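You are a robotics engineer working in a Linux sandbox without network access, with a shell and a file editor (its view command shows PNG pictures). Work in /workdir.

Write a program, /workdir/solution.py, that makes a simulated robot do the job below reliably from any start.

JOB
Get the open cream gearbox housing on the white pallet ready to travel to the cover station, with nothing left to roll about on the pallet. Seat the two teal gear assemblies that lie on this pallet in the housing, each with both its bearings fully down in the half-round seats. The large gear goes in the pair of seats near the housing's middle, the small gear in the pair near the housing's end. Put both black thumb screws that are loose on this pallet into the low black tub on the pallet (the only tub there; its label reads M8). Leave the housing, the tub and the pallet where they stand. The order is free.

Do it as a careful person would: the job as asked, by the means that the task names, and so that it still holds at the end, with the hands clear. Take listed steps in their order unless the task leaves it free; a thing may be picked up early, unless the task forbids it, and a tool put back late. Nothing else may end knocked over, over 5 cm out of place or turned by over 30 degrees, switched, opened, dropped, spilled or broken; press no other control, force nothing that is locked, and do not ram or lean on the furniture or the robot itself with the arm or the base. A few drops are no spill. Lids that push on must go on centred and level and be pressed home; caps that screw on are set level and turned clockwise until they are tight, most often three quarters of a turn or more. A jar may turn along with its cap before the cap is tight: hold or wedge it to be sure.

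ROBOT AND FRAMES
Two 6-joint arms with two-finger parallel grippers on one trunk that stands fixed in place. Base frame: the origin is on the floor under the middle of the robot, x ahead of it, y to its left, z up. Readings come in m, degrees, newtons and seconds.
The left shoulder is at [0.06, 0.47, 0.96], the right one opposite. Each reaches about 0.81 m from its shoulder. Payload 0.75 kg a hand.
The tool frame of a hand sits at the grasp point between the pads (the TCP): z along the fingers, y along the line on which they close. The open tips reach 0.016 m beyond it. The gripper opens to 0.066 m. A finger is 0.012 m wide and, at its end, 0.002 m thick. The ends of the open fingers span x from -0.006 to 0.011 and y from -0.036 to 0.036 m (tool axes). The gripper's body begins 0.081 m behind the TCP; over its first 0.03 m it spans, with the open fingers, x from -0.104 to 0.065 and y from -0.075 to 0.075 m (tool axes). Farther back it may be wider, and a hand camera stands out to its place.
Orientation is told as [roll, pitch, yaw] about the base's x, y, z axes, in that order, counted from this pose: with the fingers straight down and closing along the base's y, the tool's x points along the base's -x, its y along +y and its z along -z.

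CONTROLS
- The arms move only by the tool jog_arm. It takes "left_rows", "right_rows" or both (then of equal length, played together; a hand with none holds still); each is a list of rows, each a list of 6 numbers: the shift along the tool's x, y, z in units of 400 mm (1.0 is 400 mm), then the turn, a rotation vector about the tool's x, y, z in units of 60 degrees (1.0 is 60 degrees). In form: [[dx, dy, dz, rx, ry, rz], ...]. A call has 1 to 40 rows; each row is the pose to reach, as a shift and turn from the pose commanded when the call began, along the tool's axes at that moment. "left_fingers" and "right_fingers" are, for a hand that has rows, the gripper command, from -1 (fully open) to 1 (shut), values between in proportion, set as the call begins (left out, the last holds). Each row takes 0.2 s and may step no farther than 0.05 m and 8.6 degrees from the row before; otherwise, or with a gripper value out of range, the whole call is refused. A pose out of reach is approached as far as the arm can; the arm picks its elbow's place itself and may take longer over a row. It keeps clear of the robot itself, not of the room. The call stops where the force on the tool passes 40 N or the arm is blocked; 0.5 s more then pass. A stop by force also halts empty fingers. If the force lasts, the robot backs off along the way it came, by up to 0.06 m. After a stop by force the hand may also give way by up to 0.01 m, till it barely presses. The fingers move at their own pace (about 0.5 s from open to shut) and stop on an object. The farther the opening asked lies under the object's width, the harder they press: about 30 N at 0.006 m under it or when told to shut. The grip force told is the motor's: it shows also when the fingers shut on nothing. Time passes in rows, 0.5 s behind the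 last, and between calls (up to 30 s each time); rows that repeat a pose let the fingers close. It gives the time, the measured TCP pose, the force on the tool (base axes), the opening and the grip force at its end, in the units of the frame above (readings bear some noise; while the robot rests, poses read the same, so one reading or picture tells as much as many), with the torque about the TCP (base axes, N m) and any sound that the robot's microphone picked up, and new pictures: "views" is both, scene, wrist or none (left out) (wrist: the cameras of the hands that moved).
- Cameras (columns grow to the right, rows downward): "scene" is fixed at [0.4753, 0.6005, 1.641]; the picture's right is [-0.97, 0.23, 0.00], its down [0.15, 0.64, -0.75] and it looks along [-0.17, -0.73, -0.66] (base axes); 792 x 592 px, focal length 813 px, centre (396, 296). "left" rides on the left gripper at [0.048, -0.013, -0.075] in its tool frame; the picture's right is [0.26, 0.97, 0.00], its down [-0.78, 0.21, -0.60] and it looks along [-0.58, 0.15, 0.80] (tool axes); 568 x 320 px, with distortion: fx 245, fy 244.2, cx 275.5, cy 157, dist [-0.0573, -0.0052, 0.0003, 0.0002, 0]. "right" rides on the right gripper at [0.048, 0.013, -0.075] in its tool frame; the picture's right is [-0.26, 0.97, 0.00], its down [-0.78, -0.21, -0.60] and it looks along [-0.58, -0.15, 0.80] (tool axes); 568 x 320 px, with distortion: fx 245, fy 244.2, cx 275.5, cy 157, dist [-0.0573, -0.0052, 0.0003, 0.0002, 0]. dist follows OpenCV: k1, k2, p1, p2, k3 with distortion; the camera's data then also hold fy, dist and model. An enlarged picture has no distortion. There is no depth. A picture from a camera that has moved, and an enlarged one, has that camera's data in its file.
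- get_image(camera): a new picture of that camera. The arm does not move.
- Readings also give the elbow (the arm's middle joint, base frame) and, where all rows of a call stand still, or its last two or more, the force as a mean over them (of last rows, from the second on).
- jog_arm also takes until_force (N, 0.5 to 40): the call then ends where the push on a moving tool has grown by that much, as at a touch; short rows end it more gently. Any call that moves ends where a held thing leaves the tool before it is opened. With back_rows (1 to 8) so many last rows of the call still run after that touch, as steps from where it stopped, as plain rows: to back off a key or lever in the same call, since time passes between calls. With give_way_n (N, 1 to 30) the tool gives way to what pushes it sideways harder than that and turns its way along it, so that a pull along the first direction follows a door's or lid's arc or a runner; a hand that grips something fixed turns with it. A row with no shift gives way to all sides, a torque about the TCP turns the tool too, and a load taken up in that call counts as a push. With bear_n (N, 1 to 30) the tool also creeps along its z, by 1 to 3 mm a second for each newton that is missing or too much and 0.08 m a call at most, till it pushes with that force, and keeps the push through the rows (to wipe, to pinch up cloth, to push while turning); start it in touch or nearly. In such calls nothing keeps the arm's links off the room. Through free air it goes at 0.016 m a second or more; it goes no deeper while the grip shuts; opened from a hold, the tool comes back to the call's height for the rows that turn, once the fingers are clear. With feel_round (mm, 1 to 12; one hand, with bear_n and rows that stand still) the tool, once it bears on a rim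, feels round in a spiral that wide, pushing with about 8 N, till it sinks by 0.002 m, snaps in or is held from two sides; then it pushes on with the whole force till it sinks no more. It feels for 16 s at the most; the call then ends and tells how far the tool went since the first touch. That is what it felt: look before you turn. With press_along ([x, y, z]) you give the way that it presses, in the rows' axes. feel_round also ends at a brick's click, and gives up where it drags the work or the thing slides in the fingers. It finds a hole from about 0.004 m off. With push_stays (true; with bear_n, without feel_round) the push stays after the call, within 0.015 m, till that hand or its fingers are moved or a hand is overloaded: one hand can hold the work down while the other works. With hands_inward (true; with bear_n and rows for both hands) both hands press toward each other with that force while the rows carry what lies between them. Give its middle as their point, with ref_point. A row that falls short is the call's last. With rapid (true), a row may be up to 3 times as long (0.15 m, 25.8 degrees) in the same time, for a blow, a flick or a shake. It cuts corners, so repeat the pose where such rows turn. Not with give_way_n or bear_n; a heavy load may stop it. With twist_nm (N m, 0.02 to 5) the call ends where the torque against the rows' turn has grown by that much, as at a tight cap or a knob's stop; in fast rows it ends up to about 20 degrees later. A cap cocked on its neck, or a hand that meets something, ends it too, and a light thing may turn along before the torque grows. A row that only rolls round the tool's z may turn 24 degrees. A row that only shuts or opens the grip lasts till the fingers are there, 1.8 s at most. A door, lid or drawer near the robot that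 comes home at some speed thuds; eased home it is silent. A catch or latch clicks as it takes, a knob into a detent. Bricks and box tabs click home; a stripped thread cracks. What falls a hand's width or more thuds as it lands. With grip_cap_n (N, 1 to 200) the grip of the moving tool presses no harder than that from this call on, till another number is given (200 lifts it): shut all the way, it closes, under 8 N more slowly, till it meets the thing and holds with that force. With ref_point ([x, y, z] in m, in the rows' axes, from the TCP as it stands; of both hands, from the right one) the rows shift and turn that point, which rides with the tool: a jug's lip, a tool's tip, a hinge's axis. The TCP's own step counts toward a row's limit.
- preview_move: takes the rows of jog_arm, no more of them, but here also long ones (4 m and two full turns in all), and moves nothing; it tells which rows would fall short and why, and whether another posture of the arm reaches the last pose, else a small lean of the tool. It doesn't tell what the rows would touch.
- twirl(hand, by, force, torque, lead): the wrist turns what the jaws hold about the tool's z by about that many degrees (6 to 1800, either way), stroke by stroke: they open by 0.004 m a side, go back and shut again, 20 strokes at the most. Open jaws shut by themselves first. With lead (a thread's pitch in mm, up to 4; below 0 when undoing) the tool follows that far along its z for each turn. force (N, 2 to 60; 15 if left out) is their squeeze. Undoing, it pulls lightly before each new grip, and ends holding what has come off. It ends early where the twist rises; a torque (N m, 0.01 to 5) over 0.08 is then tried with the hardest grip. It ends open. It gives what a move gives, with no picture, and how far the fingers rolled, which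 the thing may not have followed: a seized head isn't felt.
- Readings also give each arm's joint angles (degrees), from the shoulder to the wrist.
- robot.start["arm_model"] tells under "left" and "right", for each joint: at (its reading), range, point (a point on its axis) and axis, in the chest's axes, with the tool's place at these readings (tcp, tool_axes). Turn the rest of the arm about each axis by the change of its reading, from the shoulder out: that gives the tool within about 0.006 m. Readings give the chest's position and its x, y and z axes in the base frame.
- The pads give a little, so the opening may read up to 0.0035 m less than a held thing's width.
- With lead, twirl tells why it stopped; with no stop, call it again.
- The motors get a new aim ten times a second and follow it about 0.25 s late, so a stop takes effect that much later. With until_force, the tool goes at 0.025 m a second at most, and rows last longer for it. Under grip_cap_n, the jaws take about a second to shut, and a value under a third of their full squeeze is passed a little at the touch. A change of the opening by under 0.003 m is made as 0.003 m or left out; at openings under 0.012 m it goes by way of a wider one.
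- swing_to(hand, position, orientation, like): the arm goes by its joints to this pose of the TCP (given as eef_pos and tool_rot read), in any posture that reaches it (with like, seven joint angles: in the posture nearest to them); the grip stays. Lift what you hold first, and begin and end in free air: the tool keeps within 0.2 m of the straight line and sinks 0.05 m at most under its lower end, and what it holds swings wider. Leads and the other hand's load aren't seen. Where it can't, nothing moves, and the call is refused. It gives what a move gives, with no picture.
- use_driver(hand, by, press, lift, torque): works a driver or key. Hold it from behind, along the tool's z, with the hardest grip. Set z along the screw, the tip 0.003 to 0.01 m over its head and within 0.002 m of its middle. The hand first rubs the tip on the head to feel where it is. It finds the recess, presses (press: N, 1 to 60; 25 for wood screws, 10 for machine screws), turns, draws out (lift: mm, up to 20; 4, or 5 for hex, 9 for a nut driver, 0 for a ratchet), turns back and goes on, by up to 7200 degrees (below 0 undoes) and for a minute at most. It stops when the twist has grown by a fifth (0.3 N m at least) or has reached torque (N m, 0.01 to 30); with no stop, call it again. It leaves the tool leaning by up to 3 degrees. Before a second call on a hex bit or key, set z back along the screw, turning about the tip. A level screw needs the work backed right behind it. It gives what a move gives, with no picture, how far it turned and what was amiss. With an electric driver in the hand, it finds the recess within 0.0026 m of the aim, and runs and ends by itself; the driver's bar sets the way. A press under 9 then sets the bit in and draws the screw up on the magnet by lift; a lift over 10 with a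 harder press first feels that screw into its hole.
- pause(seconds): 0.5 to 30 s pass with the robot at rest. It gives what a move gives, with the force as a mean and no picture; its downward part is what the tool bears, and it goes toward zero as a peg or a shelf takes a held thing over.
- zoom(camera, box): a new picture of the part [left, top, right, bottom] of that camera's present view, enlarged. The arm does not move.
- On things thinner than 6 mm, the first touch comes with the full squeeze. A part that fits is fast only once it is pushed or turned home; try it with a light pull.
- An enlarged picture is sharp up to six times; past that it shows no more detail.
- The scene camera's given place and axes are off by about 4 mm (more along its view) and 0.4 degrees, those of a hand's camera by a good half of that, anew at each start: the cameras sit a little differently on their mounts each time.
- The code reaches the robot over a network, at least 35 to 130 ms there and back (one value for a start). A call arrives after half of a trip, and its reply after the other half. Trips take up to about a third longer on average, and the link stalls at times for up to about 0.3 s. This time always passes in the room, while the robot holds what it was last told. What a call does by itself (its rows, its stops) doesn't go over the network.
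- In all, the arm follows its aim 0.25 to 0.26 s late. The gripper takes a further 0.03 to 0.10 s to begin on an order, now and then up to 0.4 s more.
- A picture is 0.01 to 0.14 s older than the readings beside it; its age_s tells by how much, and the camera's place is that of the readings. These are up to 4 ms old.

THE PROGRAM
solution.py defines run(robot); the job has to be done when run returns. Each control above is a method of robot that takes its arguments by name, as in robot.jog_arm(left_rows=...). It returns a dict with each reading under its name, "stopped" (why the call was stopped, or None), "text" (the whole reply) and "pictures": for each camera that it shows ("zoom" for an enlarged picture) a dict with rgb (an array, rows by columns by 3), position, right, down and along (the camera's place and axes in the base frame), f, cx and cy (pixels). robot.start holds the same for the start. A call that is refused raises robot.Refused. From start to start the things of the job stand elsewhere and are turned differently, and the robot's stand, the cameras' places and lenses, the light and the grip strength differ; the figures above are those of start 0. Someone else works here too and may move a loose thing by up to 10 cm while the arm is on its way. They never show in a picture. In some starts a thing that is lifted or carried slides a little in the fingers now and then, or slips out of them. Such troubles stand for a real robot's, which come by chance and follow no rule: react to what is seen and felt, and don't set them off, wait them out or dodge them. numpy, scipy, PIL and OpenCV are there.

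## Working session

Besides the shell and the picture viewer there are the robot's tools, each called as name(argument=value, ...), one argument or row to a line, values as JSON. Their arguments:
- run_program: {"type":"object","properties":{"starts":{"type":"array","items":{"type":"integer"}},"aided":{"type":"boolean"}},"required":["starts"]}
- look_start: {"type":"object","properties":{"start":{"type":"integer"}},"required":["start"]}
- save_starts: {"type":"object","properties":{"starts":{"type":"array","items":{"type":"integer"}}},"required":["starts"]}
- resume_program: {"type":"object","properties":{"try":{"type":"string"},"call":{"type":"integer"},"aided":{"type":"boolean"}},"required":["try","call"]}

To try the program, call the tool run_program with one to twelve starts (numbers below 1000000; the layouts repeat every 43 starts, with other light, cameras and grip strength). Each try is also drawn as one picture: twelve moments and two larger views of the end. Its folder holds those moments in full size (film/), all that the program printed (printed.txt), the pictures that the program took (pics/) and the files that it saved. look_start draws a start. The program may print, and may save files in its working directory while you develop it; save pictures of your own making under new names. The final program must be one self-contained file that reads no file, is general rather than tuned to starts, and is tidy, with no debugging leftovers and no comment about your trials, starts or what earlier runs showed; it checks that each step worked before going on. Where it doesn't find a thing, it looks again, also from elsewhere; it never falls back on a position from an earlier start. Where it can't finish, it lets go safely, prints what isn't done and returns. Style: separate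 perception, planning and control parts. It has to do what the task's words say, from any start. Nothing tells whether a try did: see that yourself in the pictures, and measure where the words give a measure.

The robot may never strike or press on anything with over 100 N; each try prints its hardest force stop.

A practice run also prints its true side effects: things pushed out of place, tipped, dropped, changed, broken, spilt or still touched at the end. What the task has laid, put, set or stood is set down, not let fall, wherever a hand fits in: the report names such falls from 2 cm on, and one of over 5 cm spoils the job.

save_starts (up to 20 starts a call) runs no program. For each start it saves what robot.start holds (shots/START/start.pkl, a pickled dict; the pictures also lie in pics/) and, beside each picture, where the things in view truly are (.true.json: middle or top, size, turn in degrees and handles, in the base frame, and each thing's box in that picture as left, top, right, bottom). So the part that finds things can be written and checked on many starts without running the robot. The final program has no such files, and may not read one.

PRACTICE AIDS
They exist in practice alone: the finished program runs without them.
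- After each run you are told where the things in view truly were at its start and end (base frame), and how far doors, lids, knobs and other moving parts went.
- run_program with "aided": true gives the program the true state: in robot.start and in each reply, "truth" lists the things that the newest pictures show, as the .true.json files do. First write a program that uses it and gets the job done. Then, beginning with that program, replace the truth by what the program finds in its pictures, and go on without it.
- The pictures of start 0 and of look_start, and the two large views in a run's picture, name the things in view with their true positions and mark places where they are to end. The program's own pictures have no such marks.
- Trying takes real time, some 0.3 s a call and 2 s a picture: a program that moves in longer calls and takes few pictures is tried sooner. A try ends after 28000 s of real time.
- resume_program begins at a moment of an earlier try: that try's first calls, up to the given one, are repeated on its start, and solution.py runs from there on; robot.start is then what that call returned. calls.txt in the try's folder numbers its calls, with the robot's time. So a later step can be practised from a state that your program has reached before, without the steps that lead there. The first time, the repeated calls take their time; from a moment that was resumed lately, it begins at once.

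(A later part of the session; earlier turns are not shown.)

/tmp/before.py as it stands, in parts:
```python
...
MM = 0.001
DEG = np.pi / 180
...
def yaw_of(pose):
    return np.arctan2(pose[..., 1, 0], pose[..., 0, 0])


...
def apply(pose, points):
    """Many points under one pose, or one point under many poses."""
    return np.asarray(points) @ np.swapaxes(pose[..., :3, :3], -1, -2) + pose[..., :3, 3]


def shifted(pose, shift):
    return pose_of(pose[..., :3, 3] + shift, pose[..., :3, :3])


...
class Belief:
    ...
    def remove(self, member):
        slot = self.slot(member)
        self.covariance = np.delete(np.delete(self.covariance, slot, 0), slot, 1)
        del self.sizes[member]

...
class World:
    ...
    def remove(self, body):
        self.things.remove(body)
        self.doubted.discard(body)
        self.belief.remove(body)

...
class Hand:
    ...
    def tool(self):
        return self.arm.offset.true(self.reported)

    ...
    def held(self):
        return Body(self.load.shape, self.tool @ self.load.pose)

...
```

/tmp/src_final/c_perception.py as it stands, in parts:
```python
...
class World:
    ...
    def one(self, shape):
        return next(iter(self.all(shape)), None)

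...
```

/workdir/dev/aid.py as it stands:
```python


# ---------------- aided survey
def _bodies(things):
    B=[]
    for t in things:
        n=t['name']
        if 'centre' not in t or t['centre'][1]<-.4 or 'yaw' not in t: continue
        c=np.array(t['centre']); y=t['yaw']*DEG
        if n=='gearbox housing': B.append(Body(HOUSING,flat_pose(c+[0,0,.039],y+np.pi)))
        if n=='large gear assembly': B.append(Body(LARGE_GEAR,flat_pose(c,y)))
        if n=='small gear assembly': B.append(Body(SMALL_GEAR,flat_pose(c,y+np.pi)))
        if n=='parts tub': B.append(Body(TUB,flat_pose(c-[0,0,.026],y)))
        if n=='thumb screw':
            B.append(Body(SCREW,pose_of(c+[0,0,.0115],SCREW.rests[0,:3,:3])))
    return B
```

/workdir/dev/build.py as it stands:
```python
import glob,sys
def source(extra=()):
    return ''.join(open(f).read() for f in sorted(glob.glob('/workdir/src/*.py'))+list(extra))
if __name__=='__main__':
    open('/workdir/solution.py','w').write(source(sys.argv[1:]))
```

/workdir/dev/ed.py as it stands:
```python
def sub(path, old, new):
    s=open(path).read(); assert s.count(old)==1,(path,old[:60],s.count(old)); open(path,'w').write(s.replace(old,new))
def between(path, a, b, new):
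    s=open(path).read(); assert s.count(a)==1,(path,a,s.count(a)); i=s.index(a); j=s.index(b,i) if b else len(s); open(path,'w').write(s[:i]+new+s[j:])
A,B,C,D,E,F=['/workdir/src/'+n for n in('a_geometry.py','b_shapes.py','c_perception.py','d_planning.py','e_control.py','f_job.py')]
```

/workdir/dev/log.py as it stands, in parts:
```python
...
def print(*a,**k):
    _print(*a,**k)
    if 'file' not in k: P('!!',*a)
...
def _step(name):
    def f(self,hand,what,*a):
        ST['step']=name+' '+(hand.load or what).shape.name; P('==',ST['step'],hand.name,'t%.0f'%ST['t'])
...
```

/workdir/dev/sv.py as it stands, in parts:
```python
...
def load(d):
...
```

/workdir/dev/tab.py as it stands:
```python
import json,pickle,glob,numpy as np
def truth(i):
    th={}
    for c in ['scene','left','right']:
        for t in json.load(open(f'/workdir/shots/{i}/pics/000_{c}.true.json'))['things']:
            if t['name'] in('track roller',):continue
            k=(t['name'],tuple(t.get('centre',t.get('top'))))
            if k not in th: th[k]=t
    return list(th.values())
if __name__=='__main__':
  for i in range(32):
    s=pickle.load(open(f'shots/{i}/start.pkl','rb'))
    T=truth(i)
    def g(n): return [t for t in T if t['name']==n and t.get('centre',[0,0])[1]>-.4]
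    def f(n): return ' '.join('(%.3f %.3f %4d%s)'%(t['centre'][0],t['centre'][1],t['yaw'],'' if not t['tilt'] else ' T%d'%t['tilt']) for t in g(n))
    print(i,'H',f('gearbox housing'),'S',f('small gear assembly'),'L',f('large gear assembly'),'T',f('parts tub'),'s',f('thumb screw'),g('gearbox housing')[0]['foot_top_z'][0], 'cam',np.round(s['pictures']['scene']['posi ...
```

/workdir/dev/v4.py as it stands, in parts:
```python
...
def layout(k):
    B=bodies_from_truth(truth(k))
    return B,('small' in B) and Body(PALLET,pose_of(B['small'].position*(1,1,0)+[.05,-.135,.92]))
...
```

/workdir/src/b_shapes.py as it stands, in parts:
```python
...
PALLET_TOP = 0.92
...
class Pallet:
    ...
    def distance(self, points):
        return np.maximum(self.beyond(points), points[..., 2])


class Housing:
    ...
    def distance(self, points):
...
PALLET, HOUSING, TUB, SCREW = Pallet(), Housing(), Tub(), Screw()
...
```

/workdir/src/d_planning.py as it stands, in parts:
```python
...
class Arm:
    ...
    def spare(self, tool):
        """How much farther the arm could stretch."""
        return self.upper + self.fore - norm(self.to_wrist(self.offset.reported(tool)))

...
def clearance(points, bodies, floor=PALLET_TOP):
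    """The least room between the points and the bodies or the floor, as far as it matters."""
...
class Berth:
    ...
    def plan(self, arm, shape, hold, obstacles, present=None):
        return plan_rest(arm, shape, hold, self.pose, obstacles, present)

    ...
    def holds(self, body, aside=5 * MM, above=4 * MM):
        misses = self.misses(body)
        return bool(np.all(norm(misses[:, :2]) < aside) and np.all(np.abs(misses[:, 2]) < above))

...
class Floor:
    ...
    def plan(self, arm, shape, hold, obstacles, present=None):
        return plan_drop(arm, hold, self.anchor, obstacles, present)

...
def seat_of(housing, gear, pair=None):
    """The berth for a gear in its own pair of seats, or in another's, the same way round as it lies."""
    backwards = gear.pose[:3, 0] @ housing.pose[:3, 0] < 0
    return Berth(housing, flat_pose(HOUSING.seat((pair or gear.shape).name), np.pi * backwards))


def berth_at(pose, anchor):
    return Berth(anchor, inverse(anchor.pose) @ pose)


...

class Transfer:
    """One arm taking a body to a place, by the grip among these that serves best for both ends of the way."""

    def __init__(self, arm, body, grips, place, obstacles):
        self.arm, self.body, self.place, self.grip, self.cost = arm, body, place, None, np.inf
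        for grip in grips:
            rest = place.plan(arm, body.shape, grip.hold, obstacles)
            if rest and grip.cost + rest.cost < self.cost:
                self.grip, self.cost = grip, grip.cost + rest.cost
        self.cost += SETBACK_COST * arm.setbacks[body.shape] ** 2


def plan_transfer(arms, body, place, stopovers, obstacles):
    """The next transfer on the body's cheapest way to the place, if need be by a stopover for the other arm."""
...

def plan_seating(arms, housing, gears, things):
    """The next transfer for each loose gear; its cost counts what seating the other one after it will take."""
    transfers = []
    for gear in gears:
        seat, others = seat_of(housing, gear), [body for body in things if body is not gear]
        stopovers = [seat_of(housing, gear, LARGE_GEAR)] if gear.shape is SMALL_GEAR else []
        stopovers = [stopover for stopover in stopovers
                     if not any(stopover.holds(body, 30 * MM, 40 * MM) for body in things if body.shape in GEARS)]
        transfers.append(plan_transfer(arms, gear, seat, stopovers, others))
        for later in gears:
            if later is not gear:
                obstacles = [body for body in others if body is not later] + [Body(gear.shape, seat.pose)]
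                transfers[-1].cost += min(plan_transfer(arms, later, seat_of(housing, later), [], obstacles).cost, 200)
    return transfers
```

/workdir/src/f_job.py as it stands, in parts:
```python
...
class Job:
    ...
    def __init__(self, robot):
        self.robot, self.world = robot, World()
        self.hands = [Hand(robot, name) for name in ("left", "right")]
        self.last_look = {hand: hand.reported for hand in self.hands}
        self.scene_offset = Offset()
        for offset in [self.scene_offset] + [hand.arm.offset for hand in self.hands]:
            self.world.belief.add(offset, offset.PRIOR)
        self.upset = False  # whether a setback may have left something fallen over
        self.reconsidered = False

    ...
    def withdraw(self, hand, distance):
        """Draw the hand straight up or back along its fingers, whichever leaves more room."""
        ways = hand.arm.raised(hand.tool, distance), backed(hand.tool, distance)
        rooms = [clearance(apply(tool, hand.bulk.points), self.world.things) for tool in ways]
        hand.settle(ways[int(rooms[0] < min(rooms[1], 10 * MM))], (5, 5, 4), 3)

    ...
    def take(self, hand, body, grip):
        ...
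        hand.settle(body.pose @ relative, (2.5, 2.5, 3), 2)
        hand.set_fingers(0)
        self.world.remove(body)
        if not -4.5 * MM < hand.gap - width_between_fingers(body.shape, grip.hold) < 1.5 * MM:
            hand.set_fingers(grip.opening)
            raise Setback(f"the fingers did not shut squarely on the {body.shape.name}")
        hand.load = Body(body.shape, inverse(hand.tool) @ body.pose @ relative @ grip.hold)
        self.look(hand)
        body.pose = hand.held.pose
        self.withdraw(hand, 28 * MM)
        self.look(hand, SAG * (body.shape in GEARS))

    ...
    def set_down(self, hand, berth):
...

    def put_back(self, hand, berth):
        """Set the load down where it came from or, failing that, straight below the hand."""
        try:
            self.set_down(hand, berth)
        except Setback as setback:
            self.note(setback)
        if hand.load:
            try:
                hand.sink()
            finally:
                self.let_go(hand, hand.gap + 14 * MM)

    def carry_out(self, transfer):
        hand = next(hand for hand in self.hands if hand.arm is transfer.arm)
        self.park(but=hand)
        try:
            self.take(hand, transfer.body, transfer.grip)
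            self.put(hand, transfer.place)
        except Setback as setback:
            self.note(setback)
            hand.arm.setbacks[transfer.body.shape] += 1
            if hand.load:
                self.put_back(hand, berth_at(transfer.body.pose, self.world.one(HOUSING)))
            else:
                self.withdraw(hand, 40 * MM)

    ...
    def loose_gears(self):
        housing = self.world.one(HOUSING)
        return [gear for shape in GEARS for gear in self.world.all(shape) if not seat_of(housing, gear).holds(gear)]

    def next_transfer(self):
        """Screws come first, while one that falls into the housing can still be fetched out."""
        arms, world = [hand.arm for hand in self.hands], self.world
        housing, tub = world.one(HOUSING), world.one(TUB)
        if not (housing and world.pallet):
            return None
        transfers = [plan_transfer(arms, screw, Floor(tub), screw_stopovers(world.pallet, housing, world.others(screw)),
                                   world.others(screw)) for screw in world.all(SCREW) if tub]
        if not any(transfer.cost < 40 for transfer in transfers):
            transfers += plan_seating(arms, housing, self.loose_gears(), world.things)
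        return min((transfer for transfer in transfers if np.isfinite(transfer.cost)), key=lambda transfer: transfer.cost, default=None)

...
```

```bash
cd /workdir && for d in runs/03[0-7]_start*; do [ -f $d/log.txt ] && echo "$d $(grep -c STOP $d/log.txt) $(grep '^end' $d/log.txt) $(grep -c '!! Setback' $d/log.txt)"; done | awk '$2>0 || $NF>0' ; for s in 40 83; do echo; grep '^== \|rest\|!!' runs/037_start$s/log.txt | cut -c1-90 | grep -v thumb | tail -22; done
```

```text
runs/030_start131 1 end t393 calls 119 cpu 91 1
runs/030_start217 1 end t781 calls 207 cpu 198 4
runs/030_start260 0 end t442 calls 137 cpu 94 1
runs/030_start303 1 end t895 calls 211 cpu 282 2
runs/031_start217 1 end t401 calls 131 cpu 91 0
runs/031_start303 0 end t602 calls 168 cpu 134 1
runs/031_start389 1 end t484 calls 149 cpu 101 0
runs/033_start1007 0 end t508 calls 148 cpu 122 4
runs/033_start1011 0 end t368 calls 109 cpu 87 1
runs/033_start1013 0 end t410 calls 125 cpu 95 1
runs/034_start1019 0 end t423 calls 135 cpu 96 1
runs/034_start1034 1 end t425 calls 128 cpu 107 2
runs/035_start1033 0 end t445 calls 135 cpu 112 1
runs/035_start1036 0 end t347 calls 106 cpu 78 1
runs/037_start126 55 end t777 calls 291 cpu 119 4

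  rest 4.8 [  29.4  -20.8    0.  -166.4] [564.5 -26.6 964.3] sp30 
  rest 5.0 [  29.3  -20.8    0.  -166.4] [564.7 -27.8 964.5] sp29 
  rest 5.3 [  34.2  -24.4    0.  -165.7] [579.7 -26.5 968.3] sp36 
  rest 4.2 [  34.3  -24.3    0.  -165.8] [578.7 -25.4 964.8] sp35 
  rest 4.3 [  34.2  -24.3    0.  -165.8] [578.4 -26.2 964.8] sp34 
  rest 4.3 [  34.2  -24.3    0.  -165.8] [578.4 -26.3 964.9] sp34 
== take small gear left t177
== put small gear left t207
  rest 14.3 [  8.6 -59.5   0.   65.7] [417.3 -40.8 997.7] sp20 [-34.3 128.7 -26.2  40.5 21
== set_down small gear left t215
  rest 8.0 [  5.7 -53.2   0.   63.8] [417.7 -40.8 997.7] sp20 [-113.3   16.7   71.7 -110.5
  rest 14.7 [  7.7 -56.2   0.   65.5] [417.6 -40.8 997.7] sp19 [-5.1 15.7 36.  -8.  15.3 3
== take large gear left t257
== put large gear left t289
  rest 16.1 [  8.5 -52.1   0.   72.3] [353.2 -49.3 998. ] sp20 [256.2 193.2  -1.7 181.7 10
== set_down large gear left t308
  rest 16.6 [   8.6  -63.8    0.  -108.8] [353.4 -49.3 998. ] sp31 [-105.6   49.8   66.7 -
  rest 16.5 [   8.2  -62.8    0.  -108.7] [353.5 -49.3 998. ] sp31 [-3.2  7.1 38.5 -3.5  7
!! Both gears are seated, and both screws are in the tub.

  rest 5.2 [  29.3  -20.9    0.  -166.4] [566.3 -28.5 968.2] sp31 
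  rest 5.2 [  34.2  -24.4    0.  -165.7] [581.4 -25.8 968.1] sp36 
  rest 5.1 [  34.2  -24.4    0.  -165.7] [581.  -26.5 968.2] sp36 
  rest 4.6 [  34.2  -24.4    0.  -165.8] [581.  -27.5 965. ] sp37 
  rest 5.0 [  34.1  -24.5    0.  -165.8] [580.8 -28.1 969.6] sp35 
  rest 5.1 [  34.1  -24.5    0.  -165.8] [580.8 -28.2 969.7] sp34 
== take small gear left t143
== put small gear left t170
  rest 12.4 [  9.  -61.5   0.   65.6] [419.1 -42.4 997.5] sp21 [-36.3 123.2 -28.   38.5 20
== set_down small gear left t181
  rest 16.8 [  8.7 -61.8   0.   65.2] [419.3 -42.6 997.5] sp24 [-107.8   14.4   67.5 -107.
  rest 12.4 [  8.9 -59.1   0.   65.4] [419.4 -42.6 997.5] sp19 [-3.9 13.5 41.5 -5.  13.4 4
== take large gear left t219
== put large gear left t248
  rest 16.9 [   9.3  -65.2    0.  -108.7] [353.5 -53.  998. ] sp28 [253.6 191.7  -1.4 179.
== set_down large gear left t270
  rest 16.5 [   7.   -61.8    0.  -108.9] [353.6 -53.  998. ] sp30 [-103.5   21.7   67.2 -
  rest 16.6 [   8.   -63.9    0.  -108.7] [353.6 -53.  998. ] sp31 [-1.7  7.  44.6 -2.4  7
!! Both gears are seated, and both screws are in the tub.
```

save_starts(
  starts=[32,33,34,35,36,37,38,39,40,41,42],
)

```text
shots/32: start.pkl, pics/000_scene.true.json, pics/000_right.true.json, pics/000_left.true.json
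shots/33: start.pkl, pics/000_scene.true.json, pics/000_right.true.json, pics/000_left.true.json
shots/34: start.pkl, pics/000_scene.true.json, pics/000_right.true.json, pics/000_left.true.json
shots/35: start.pkl, pics/000_scene.true.json, pics/000_right.true.json, pics/000_left.true.json
shots/36: start.pkl, pics/000_scene.true.json, pics/000_right.true.json, pics/000_left.true.json
shots/37: start.pkl, pics/000_scene.true.json, pics/000_right.true.json, pics/000_left.true.json
shots/38: start.pkl, pics/000_scene.true.json, pics/000_right.true.json, pics/000_left.true.json
shots/39: start.pkl, pics/000_scene.true.json, pics/000_right.true.json, pics/000_left.true.json
shots/40: start.pkl, pics/000_scene.true.json, pics/000_right.true.json, pics/000_left.true.json
shots/41: start.pkl, pics/000_scene.true.json, pics/000_right.true.json, pics/000_left.true.json
shots/42: start.pkl, pics/000_scene.true.json, pics/000_right.true.json, pics/000_left.true.json
```

```bash
cd /workdir && cat dev/v4.py | head -40; cat dev/par.py; nproc; grep -n "def lying" -A8 src/*.py
```

```text
from lib import *
from tab import truth
rng=np.random.default_rng(1); res=[]
def layout(k):
    B=bodies_from_truth(truth(k))
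    return B,('small' in B) and Body(PALLET,pose_of(B['small'].position*(1,1,0)+[.05,-.135,.92]))
def cases(ks,n):
  for k in ks:
    B,pal=layout(k); others=[v for kk,v in B.items() if kk!='screws']
    if len(others)<4 or not B['screws']: continue
    m=0
    while m<n:
        s0=B['screws'][rng.integers(len(B['screws']))].position; a=rng.uniform(0,6.3)
        p=s0*(1,1,0)+rng.uniform(.03,.11)*np.array([np.cos(a),np.sin(a),0])
        b=Body(SCREW,shifted(lying(9*MM,[rng.uniform(0,360)])[0],p)); pts=apply(b.pose,SCREW.surface)
        room=min(o.distance(pts).min() for o in others)
        if PALLET.beyond(apply(inverse(pal.pose),pts)).max()>0 or room<0: continue
        m+=1; yield k,b,others,room,B,pal
if __name__=='__main__':
  t0=time.time()
  for k,b,others,room,B,pal in cases(range(0,32),6):
    c=[]
    for obs in (others,[B['housing'],B['tub']]+[Body(g,seat_of(B['housing'],g).pose) for g in GEARS]):
        T=[Transfer(a,b,Floor(B['tub']),obs) for a in ARMS.values()]; gs=[plan_grip(a,b,obs) for a in ARMS.values()]
        c+=[min([g.cost for g in gs if g]+[99]),min([t.cost for t in T]+[99])]
    res.append((room*1000,*c))
    if min(c[1],c[3])>30: print(k,'room %.0f'%(room*1000),'pos',b.position[:2]*1000,'rel H',apply(inverse(B['housing'].pose),b.position)[:2]*1000,'axis %.0f'%(yaw_of(b.pose)/DEG),np.round(c))
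  res=np.array(res); print(time.time()-t0,len(res))
  for lo,hi in((0,5),(5,10),(10,20),(20,30),(30,45),(45,200)):
    r=res[(res[:,0]>=lo)&(res[:,0]<hi)]; print(lo,hi,np.sort(np.minimum(r[:,1],r[:,3])).round())
from v4 import *
for k in range(32):
    B,pal=layout(k); H=B['housing']; out=''; things=[H,B['tub'],B['small'],B['large']]; loose=[B['small'],B['large']]; t0=time.time()
    while loose:
        t=min(plan_seating(list(ARMS.values()),H,loose,things),key=lambda t:t.cost)
        r=t.place.plan(t.arm,t.body.shape,t.grip.hold,[b for b in things if b is not t.body]); end=r.tool@r.hold
        out+=' | %s %s cost %.1f (%.1f+%.1f) sp %.0f %.0f dir %+.0f hx %.0f hz %.0f'%(t.body.shape.name[:5],t.arm.name,t.cost,t.grip.cost,r.cost,t.arm.spare(t.grip.tool)*1000,t.arm.spare(r.tool)*1000,end[:3,0]@t.place.pose[:3,0],(t.grip.hold[0,3]-TIPS[0])*1000,(t.grip.hold[2,3]-TIPS[2])*1000)
        t.body.pose=end
        if seat_of(H,t.body.shape).holds(t.body): loose.remove(t.body)
    print(k,out,'%.1fs'%(time.time()-t0))
2
src/b_shapes.py:72:def lying(height, yaws, pitch=0.0):
src/b_shapes.py-73-    """Poses at a height above the pallet's top, pitched, then turned by each of the yaws, in degrees."""
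src/b_shapes.py-74-    return flat_pose((PALLET_TOP + height) * Z, np.array(yaws) * DEG) @ pose_of(axes=rotation(pitch * DEG * Y))
src/b_shapes.py-75-
src/b_shapes.py-76-
src/b_shapes.py-77-class Pallet:
src/b_shapes.py-78-    """Origin in the middle of the top face, a rectangle with its corners cut off."""
src/b_shapes.py-79-    name = "pallet"
src/b_shapes.py-80-    rests = lying(0.0, range(-6, 7, 2))
```

```bash
cd /workdir && cat dev/tab.py | head -20; cd dev && python - <<'E'
from ed import *
sub(D,'''class Transfer:
''','''def gear_stopovers(shape, pallet, anchor, things):
    """Berths for a gear lying on the pallet, well clear of its edges and of the things."""
    spots = apply(pallet.pose, PALLET.spots(35 * MM, 60 * MM)) * (1, 1, 0)
    spots = spots[np.min([body.distance(spots + (PALLET_TOP + 30 * MM) * Z) for body in things], axis=0) > 40 * MM]
    poses = [shifted(rest, spot) for rest in shape.rests[::3] for spot in spots]
    return [berth_at(pose, anchor) for pose in poses if clearance(apply(pose, shape.surface[::5]), things, floor=0) > 22 * MM]


class Transfer:
''')
sub(D,'def plan_seating(arms, housing, gears, things):','def plan_seating(arms, pallet, housing, gears, things):')
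sub(D,'''        transfers.append(plan_transfer(arms, gear, seat, stopovers, others))''','''        transfers.append(plan_transfer(arms, gear, seat, stopovers + gear_stopovers(gear.shape, pallet, housing, others), others))''')
sub(F,'plan_seating(arms, housing, self.loose_gears(), world.things)','plan_seating(arms, world.pallet, housing, self.loose_gears(), world.things)')
E
cat > rl2.py <<'E'
from v4 import *
import sys
def sim(k,off=None):
    B,pal=layout(k)
    if not pal or 'large' not in B or 'housing' not in B or 'tub' not in B: return '%d incomplete %s'%(k,list(B))
    H=B['housing']; out=''; things=[H,B['tub'],B['small'],B['large']]; loose=[B['small'],B['large']]; t0=time.time()
    for _ in range(5):
        if not loose: break
        t=min(plan_seating(list(ARMS.values()),pal,H,loose,things),key=lambda t:t.cost)
        r=t.place.plan(t.arm,t.body.shape,t.grip.hold,[b for b in things if b is not t.body]); end=r.tool@r.hold
        t.body.pose=end; done=seat_of(H,t.body).holds(t.body)
        out+=' | %s %s %.1f+%.1f sp %.0f %.0f %s'%(t.body.shape.name[:5],t.arm.name[0],t.grip.cost,r.cost,t.arm.spare(t.grip.tool)*1000,t.arm.spare(r.tool)*1000,'' if done else 'VIA %s %.0f'%((end[:3,3]*1000).round(),yaw_of(end)/DEG))
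        if done: loose.remove(t.body)
    return '%d%s %.1fs'%(k,out,time.time()-t0)
if __name__=='__main__':
    for k in (map(int,sys.argv[1:]) if sys.argv[1:] else range(43)): print(sim(k),flush=True)
E
timeout 570 python rl2.py
```

```text
import json,pickle,glob,numpy as np
def truth(i):
    th={}
    for c in ['scene','left','right']:
        for t in json.load(open(f'/workdir/shots/{i}/pics/000_{c}.true.json'))['things']:
            if t['name'] in('track roller',):continue
            k=(t['name'],tuple(t.get('centre',t.get('top'))))
            if k not in th: th[k]=t
    return list(th.values())
if __name__=='__main__':
  for i in range(32):
    s=pickle.load(open(f'shots/{i}/start.pkl','rb'))
    T=truth(i)
    def g(n): return [t for t in T if t['name']==n and t.get('centre',[0,0])[1]>-.4]
    def f(n): return ' '.join('(%.3f %.3f %4d%s)'%(t['centre'][0],t['centre'][1],t['yaw'],'' if not t['tilt'] else ' T%d'%t['tilt']) for t in g(n))
    print(i,'H',f('gearbox housing'),'S',f('small gear assembly'),'L',f('large gear assembly'),'T',f('parts tub'),'s',f('thumb screw'),g('gearbox housing')[0]['foot_top_z'][0], 'cam',np.round(s['pictures']['scene']['position'],2),int(s['pictures']['scene']['f']))
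0 | small l 0.7+1.5 sp 120 50  | large l 1.3+0.3 sp 45 66  1.6s
1 | small l 0.7+1.5 sp 120 50  | large l 1.3+0.3 sp 45 66  1.3s
2 | small l 0.8+1.5 sp 65 37 VIA [495. -28. 998.] -0 | small r 1.5+0.7 sp 43 53  | large l 8.2+1.7 sp 41 35  1.4s
3 | small l 1.3+6.0 sp 93 28  | large l 2.3+0.6 sp 39 50  0.7s
4 | small l 0.7+1.5 sp 120 50  | large l 1.3+0.3 sp 45 66  1.3s
5 | small l 0.7+1.5 sp 119 49  | large l 1.3+0.3 sp 44 65  1.4s
6 | small l 0.7+1.4 sp 104 51  | large l 2.3+0.3 sp 39 71  0.8s
7 | small l 0.7+1.5 sp 119 49  | large l 1.3+0.3 sp 44 65  1.4s
8 | small l 0.7+1.5 sp 119 49  | large l 1.3+0.3 sp 44 65  1.4s
9 | small l 0.7+1.5 sp 120 50  | large l 1.3+0.3 sp 45 66  1.5s
10 | large l 1.3+0.6 sp 44 49  | small l 0.7+1.0 sp 119 49  2.0s
11 | large l 1.3+0.5 sp 44 54  | small l 0.7+0.9 sp 119 55  1.2s
12 | small l 0.7+0.9 sp 158 49  | large l 0.9+0.3 sp 45 69  0.8s
13 | small l 0.7+1.0 sp 137 47  | large l 1.0+0.3 sp 43 66  0.8s
14 | small l 0.7+1.5 sp 120 50  | large l 1.3+0.3 sp 45 66  1.4s
15 | small l 0.7+0.7 sp 131 50  | large l 1.8+0.2 sp 41 99  0.8s
16 | small l 0.7+1.5 sp 120 50  | large l 1.3+0.3 sp 45 66  1.4s
17 | small l 0.7+1.4 sp 104 51  | large l 2.3+0.3 sp 39 71  0.8s
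18 | small l 0.7+0.7 sp 158 52  | large l 0.9+0.3 sp 45 79  0.8s
19 | small l 0.7+1.5 sp 119 49  | large l 1.3+0.3 sp 44 65  1.3s
20 | small l 0.7+1.4 sp 104 51  | large l 2.3+0.3 sp 39 71  0.7s
21 | small l 0.7+1.4 sp 103 51  | large l 2.7+0.3 sp 39 71  0.7s
22 | small l 0.7+1.5 sp 119 49  | large l 1.3+0.3 sp 44 65  1.2s
23 | small l 0.7+1.5 sp 119 49  | large l 1.3+0.3 sp 44 65  1.4s
24 | small l 0.7+1.5 sp 120 50  | large l 1.3+0.3 sp 45 66  1.3s
25 | small l 0.7+1.4 sp 104 51  | large l 2.3+0.3 sp 39 71  0.8s
26 | small l 0.7+0.7 sp 131 50  | large l 1.9+0.2 sp 41 99  0.7s
27 | small l 0.7+1.5 sp 119 49  | large l 1.3+0.3 sp 44 65  1.3s
28 | small l 0.7+1.4 sp 104 51  | large l 2.3+0.3 sp 39 71  0.7s
29 | small l 0.7+1.0 sp 137 47  | large l 1.0+0.3 sp 43 66  0.8s
30 | small l 0.7+1.1 sp 103 46  | large l 2.3+0.3 sp 39 80  0.8s
31 | small l 0.7+1.5 sp 120 50  | large l 1.3+0.3 sp 45 66  1.4s
32 | small l 0.7+1.4 sp 104 51  | large l 2.3+0.3 sp 39 71  0.8s
33 | small l 0.7+1.0 sp 137 47  | large l 1.0+0.3 sp 43 66  0.9s
34 | small l 0.7+0.7 sp 158 52  | large l 0.9+0.3 sp 45 79  0.8s
35 | small l 0.7+1.4 sp 104 51  | large l 2.3+0.3 sp 39 71  0.8s
36 | small l 0.7+1.5 sp 119 49  | large l 1.3+0.3 sp 44 65  1.4s
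37 | small l 0.8+1.4 sp 76 43 VIA [445. -78. 998.] -0 | small r 1.1+0.4 sp 68 78  | large l 4.5+1.3 sp 40 41  2.4s
38 | small l 0.7+1.5 sp 120 52  | large l 1.3+0.3 sp 45 83  1.5s
39 | small l 0.7+1.4 sp 104 51  | large l 2.3+0.3 sp 39 71  0.9s
40 | small l 0.7+0.2 sp 119 142 VIA [342.  87. 944.] -0 | small r 2.1+0.7 sp 33 54  | large l 1.3+0.1 sp 44 156 VIA [342.  87. 966.] 168 | large r 1.0+0.3 sp 64 77  16.9s
41 | small l 1.2+5.1 sp 106 24  | large l 1.3+0.5 sp 44 51  1.8s
42 | small l 0.7+1.5 sp 119 49  | large l 1.3+0.3 sp 44 65  1.3s
```

```bash
cd /workdir && python - <<'E'
import json,glob,numpy as np
for f in sorted(glob.glob('runs/036_start40/pics/*_zoom.json')):
    n=int(f.split('/')[-1][:3])
    if 150<=n<=250:
        c=json.load(open(f)); print(n,np.round(np.array(c['position'])*1000),np.round(c['along'],2))
E
grep -n "def observe" -B2 -A42 src/c_perception.py; grep -n "def stir" -A10 src/c_perception.py; grep -n "def fit_held" -A24 src/c_perception.py
```

```text
150 [ 530.  156. 1145.] [-0.13 -0.32 -0.94]
152 [ 585.  218. 1114.] [-0.15 -0.32 -0.93]
154 [ 584.  182. 1084.] [-0.17 -0.32 -0.93]
158 [ 582.  152. 1070.] [-0.16 -0.32 -0.94]
160 [ 582.  152. 1070.] [-0.15 -0.32 -0.94]
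164 [ 586.  153. 1099.] [-0.15 -0.33 -0.93]
171 [ 169.   48. 1169.] [ 0.58 -0.11 -0.81]
175 [ 232.  -73. 1052.] [ 0.95  0.31 -0.  ]
181 [ 238.  -89. 1026.] [0.94 0.33 0.04]
184 [ 236.  -91. 1015.] [0.94 0.33 0.05]
185 [ 236.  -91. 1015.] [0.94 0.33 0.05]
191 [ 581.  120. 1094.] [-0.23 -0.39 -0.89]
197 [ 581.   88. 1070.] [-0.14 -0.31 -0.94]
199 [ 581.   88. 1086.] [-0.13 -0.29 -0.95]
202 [ 521.   89. 1169.] [-0.12 -0.25 -0.96]
204 [ 569.   91. 1086.] [-0.12 -0.26 -0.96]
210 [ 580.   84. 1072.] [-0.11 -0.28 -0.95]
213 [ 579.   84. 1080.] [-0.12 -0.28 -0.95]
217 [ 537.  108. 1162.] [-0.14 -0.27 -0.95]
219 [ 567.   89. 1083.] [-0.13 -0.27 -0.95]
225 [ 578.   81. 1073.] [-0.11 -0.25 -0.96]
227 [ 577.   82. 1087.] [-0.09 -0.23 -0.97]
231 [ 530.  103. 1159.] [-0.14 -0.22 -0.97]
233 [ 571.   84. 1080.] [-0.12 -0.22 -0.97]
238 [ 584.   99. 1066.] [-0.14 -0.33 -0.93]
242 [ 584.   98. 1089.] [-0.14 -0.33 -0.93]
246 [ 531.  109. 1170.] [-0.13 -0.22 -0.97]
475-            self.belief.loosen([body], spread_of((1, 1, 0), (0, 0, 0.5)))
476-
477:    def observe(self, view, screens):
478-        """Learn from the things that the view shows about where they are expected, the clearest first; returns them."""
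479-        seen, pending = [], self.things
480-        while True:
481-            spreads = {body: self.belief.expected(view, body) for body in pending}
482-            fits = {body: fit_expected(view, body, screens + self.others(body), spreads[body]) for body in pending}
483-            good = [body for body in pending if convincing(fits[body], body, spreads[body])]
484-            if not good:
485-                self.doubted -= set(seen)
486-                return seen
487-            seen.append(max(good, key=lambda body: fits[body].evidence))
488-            self.belief.update(view, seen[-1], fits[seen[-1]])
489-            pending = [body for body in pending if fits[body] and body not in seen]
490-
491-    def regain(self, view, screens):
492-        """If the view shows the housing clearly, but not where expected, doubt the camera's offset and the pallet's place."""
493-        def fit():
494-            return fit_expected(view, housing, screens + self.others(housing), self.belief.expected(view, housing))
495-
496-        housing, covariance = self.one(HOUSING), self.belief.covariance.copy()
497-        near = housing and fit()
498-        if near and near.share < 0.55:
499-            self.belief.loosen([view.offset], view.offset.PRIOR)
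500-            self.belief.loosen(self.things, spread_of((0, 10, 0), 0))
501-            far = fit()
502-            if far.share > 0.75 and far.count > 45:
503-                self.mirages = []
504-            else:
505-                self.belief.covariance = covariance
506-
507-    def accounted_for(self, view, screw):
508-        """Whether a screw would be in the tub, or in line with one that is known."""
509-        sight = unit(screw.position - view.eye)
510-        return (any(TUB.contains(apply(inverse(tub.pose), screw.position)) for tub in self.all(TUB))
511-                or any(norm(np.cross(sight, known.position - view.eye)) < SCREW.grip_width for known in self.all(SCREW)))
512-
513-    def plausible(self, view, body, others):
514-        """Whether a loose thing would be on the pallet, in a free place that shows its colour."""
515-        if body.shape is SCREW and self.accounted_for(view, body):
516-            return False
517-        if body.shape not in self.missing() and coloured(self.backdrop, body, []):  # one more must be new to the scene
518-            return False
519-        swatch = apply(body.pose, body.shape.swatch)
471:    def stir(self):
472-        """Allow for a push having rolled the pallet along its track, and shifted the things on it."""
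473-        self.belief.loosen(self.things, spread_of((0.5, 4, 0), 0))
474-        for body in self.things:
475-            self.belief.loosen([body], spread_of((1, 1, 0), (0, 0, 0.5)))
476-
477-    def observe(self, view, screens):
478-        """Learn from the things that the view shows about where they are expected, the clearest first; returns them."""
479-        seen, pending = [], self.things
480-        while True:
481-            spreads = {body: self.belief.expected(view, body) for body in pending}
418:def fit_held(view, held, tool, screens):
419-    """The pose of a held thing, which may have slid in the fingers or, if heavy, swung round; None if it does not show."""
420-    swings = np.array([0, 25, -25, 50, -50, 75, -75] if held.shape.mass else []) * DEG
421-    swung = [Body(held.shape, turned(held.pose, swing * tool[:3, 1], apply(tool, TIPS - 4 * MM * Z))) for swing in swings]
422-    for guesses, spread in (([held], spread_of(3, 4)), (swung, spread_of(5, 10))):
423-        fits = [(fit_expected(view, guess, screens, spread), guess) for guess in guesses]
424-        fits = [fit for fit, guess in fits if convincing(fit, guess, spread)]
425-        if fits:
426-            return max(fits, key=lambda fit: fit.evidence).pose
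427-    return None
428-
429-
430-class World:
431-    """The pallet and the things on it, as far as they are known."""
432-    WORKSPACE = np.array([0.52, 0.05, 0.0])  # the middle of the ground that the arms share
433-    RESTING = spread_of((30, 30, 0.6), (0.3, 0.3, 5))  # how far a thing may be from the usual resting pose it is found in
434-
435-    def __init__(self):
436-        self.belief, self.pallet, self.things = Belief(), None, []
437-        self.doubted = set()  # things that may no longer be where they were
438-        self.screws_in_tub = 0
439-        self.mirages = []  # places where a screw was made out from afar, but not from near by
440-        self.hints = []  # places where something showed, but not clearly
441-        self.backdrop = None  # the scene as it was first seen
442-
```

```bash
cd /workdir/dev && python - <<'E'
from ed import *
sub(F,'''        body.pose = hand.held.pose
        self.withdraw(hand, 28 * MM)''','''        self.origin = berth_at(hand.held.pose, self.world.one(HOUSING))
        self.withdraw(hand, 28 * MM)''')
sub(F,'''                self.put_back(hand, berth_at(transfer.body.pose, self.world.one(HOUSING)))''','''                self.put_back(hand)''')
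sub(F,'''    def put_back(self, hand, berth):''','''    def put_back(self, hand):''')
sub(F,'''            self.set_down(hand, berth)
        except Setback as setback:''','''            self.set_down(hand, self.origin)
        except Setback as setback:''')
sub(F,'''        self.upset = False  #''','''        self.origin = None  # the berth that the latest load was taken from
        self.upset = False  #''')
sub('/workdir/dev/log.py','def f(self,hand,what,*a):','def f(self,hand,what=None,*a):')
E
cd /workdir; grep -n "def survey" -A32 src/c_perception.py; grep -n "def remove" -A8 src/c_perception.py; grep -n "def find(" -A36 src/c_perception.py
```

```text
561:    def survey(self, view, screens, fallen):
562-        """Search the view for everything that is missing; if told so, also for what may have fallen."""
563-        self.locate(view, screens)
564-        for shape in self.missing() if self.pallet else ():
565-            if shape is not HOUSING and not self.find(view, screens, shape) and fallen and shape is not TUB:
566-                self.find(view, screens, shape, fallen)
379:    def remove(self, member):
380-        slot = self.slot(member)
381-        self.covariance = np.delete(np.delete(self.covariance, slot, 0), slot, 1)
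382-        del self.sizes[member]
383-
384-    def loosen(self, members, covariance):
385-        """Allow for one unknown change that these members share."""
386-        for a, b in itertools.product(members, repeat=2):
387-            self.covariance[self.slot(a), self.slot(b)] += covariance
--
447:    def remove(self, body):
448-        self.things.remove(body)
449-        self.doubted.discard(body)
450-        self.belief.remove(body)
451-
452-    def dismiss(self, body):
453-        """Forget a thing that is not borne out."""
454-        self.remove(body)
455-        self.mirages += [body.position] * (body.shape is SCREW)
523:    def find(self, view, screens, shape, fallen=False):
524-        """Search the view for one more screw, or for the one thing of another shape."""
525-        former = None if shape is SCREW else self.one(shape)
526-        others, spread = screens + self.others(former), spread_of((30, 30, shape.odd_spread), 10) if fallen else self.RESTING
527-        if shape is HOUSING:
528-            poses, reach = shifted(shape.rests, self.WORKSPACE), 0.3
529-        else:
530-            cell = min(shape.radius, 60 * MM)
531-            poses, reach = likely_poses(view, shape, shape.odd_rests if fallen else shape.rests, self.pallet, others, cell), 0.6 * cell
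532-        for body, fit in search(view, shape, poses, reach, others, spread + spread_of(4, 0.6)) if len(poses) else []:
533-            doubt = 0.08 * sum(norm(fit.pose[:3, 3] - place) < 12 * MM for place in self.mirages)
534-            clear = fit.share > shape.least_share + doubt and fit.count > shape.least_count
535-            if not ((clear or fit.evidence > 10) and (shape is HOUSING or self.plausible(view, Body(shape, fit.pose), others))):
536-                continue
537-            if clear:
538-                if former:
539-                    self.remove(former)
540-                    former.pose, body = body.pose, former
541-                self.add(body, spread)
542-                self.belief.update(view, body, fit_edges(view, Body(shape, fit.pose), others, self.belief.expected(view, body), body.pose))
543-                return True
544-            self.hints.append(fit.pose[:3, 3])
545-        return False
546-
547-    def find_pallet(self, view, screens):
548-        """Search the view for the pallet that the housing stands on."""
549-        poses = shifted(PALLET.rests, self.one(HOUSING).position * (1, 1, 0))
550-        _, fit = search(view, PALLET, poses, 0.17, screens + self.things, spread_of((10, 10, 5), (0.5, 0.5, 2)))[0]
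551-        if fit.share > 0.6 and fit.count > 80:
552-            self.pallet = Body(PALLET, flat_pose(fit.pose[:3, 3] * (1, 1, 0) + PALLET_TOP * Z, yaw_of(fit.pose)))
553-
554-    def locate(self, view, screens):
555-        """Search the view for the housing and for the pallet, as far as they are missing."""
556-        if HOUSING in self.missing():
557-            self.find(view, screens, HOUSING)
558-        if self.pallet is None and self.one(HOUSING):
559-            self.find_pallet(view, screens)
```

```bash
cd /workdir && python dev/build.py dev/log.py dev/aid.py && md5sum solution.py
```

```text
385c677e4e6c316dd29227aa96c66c72  solution.py
```

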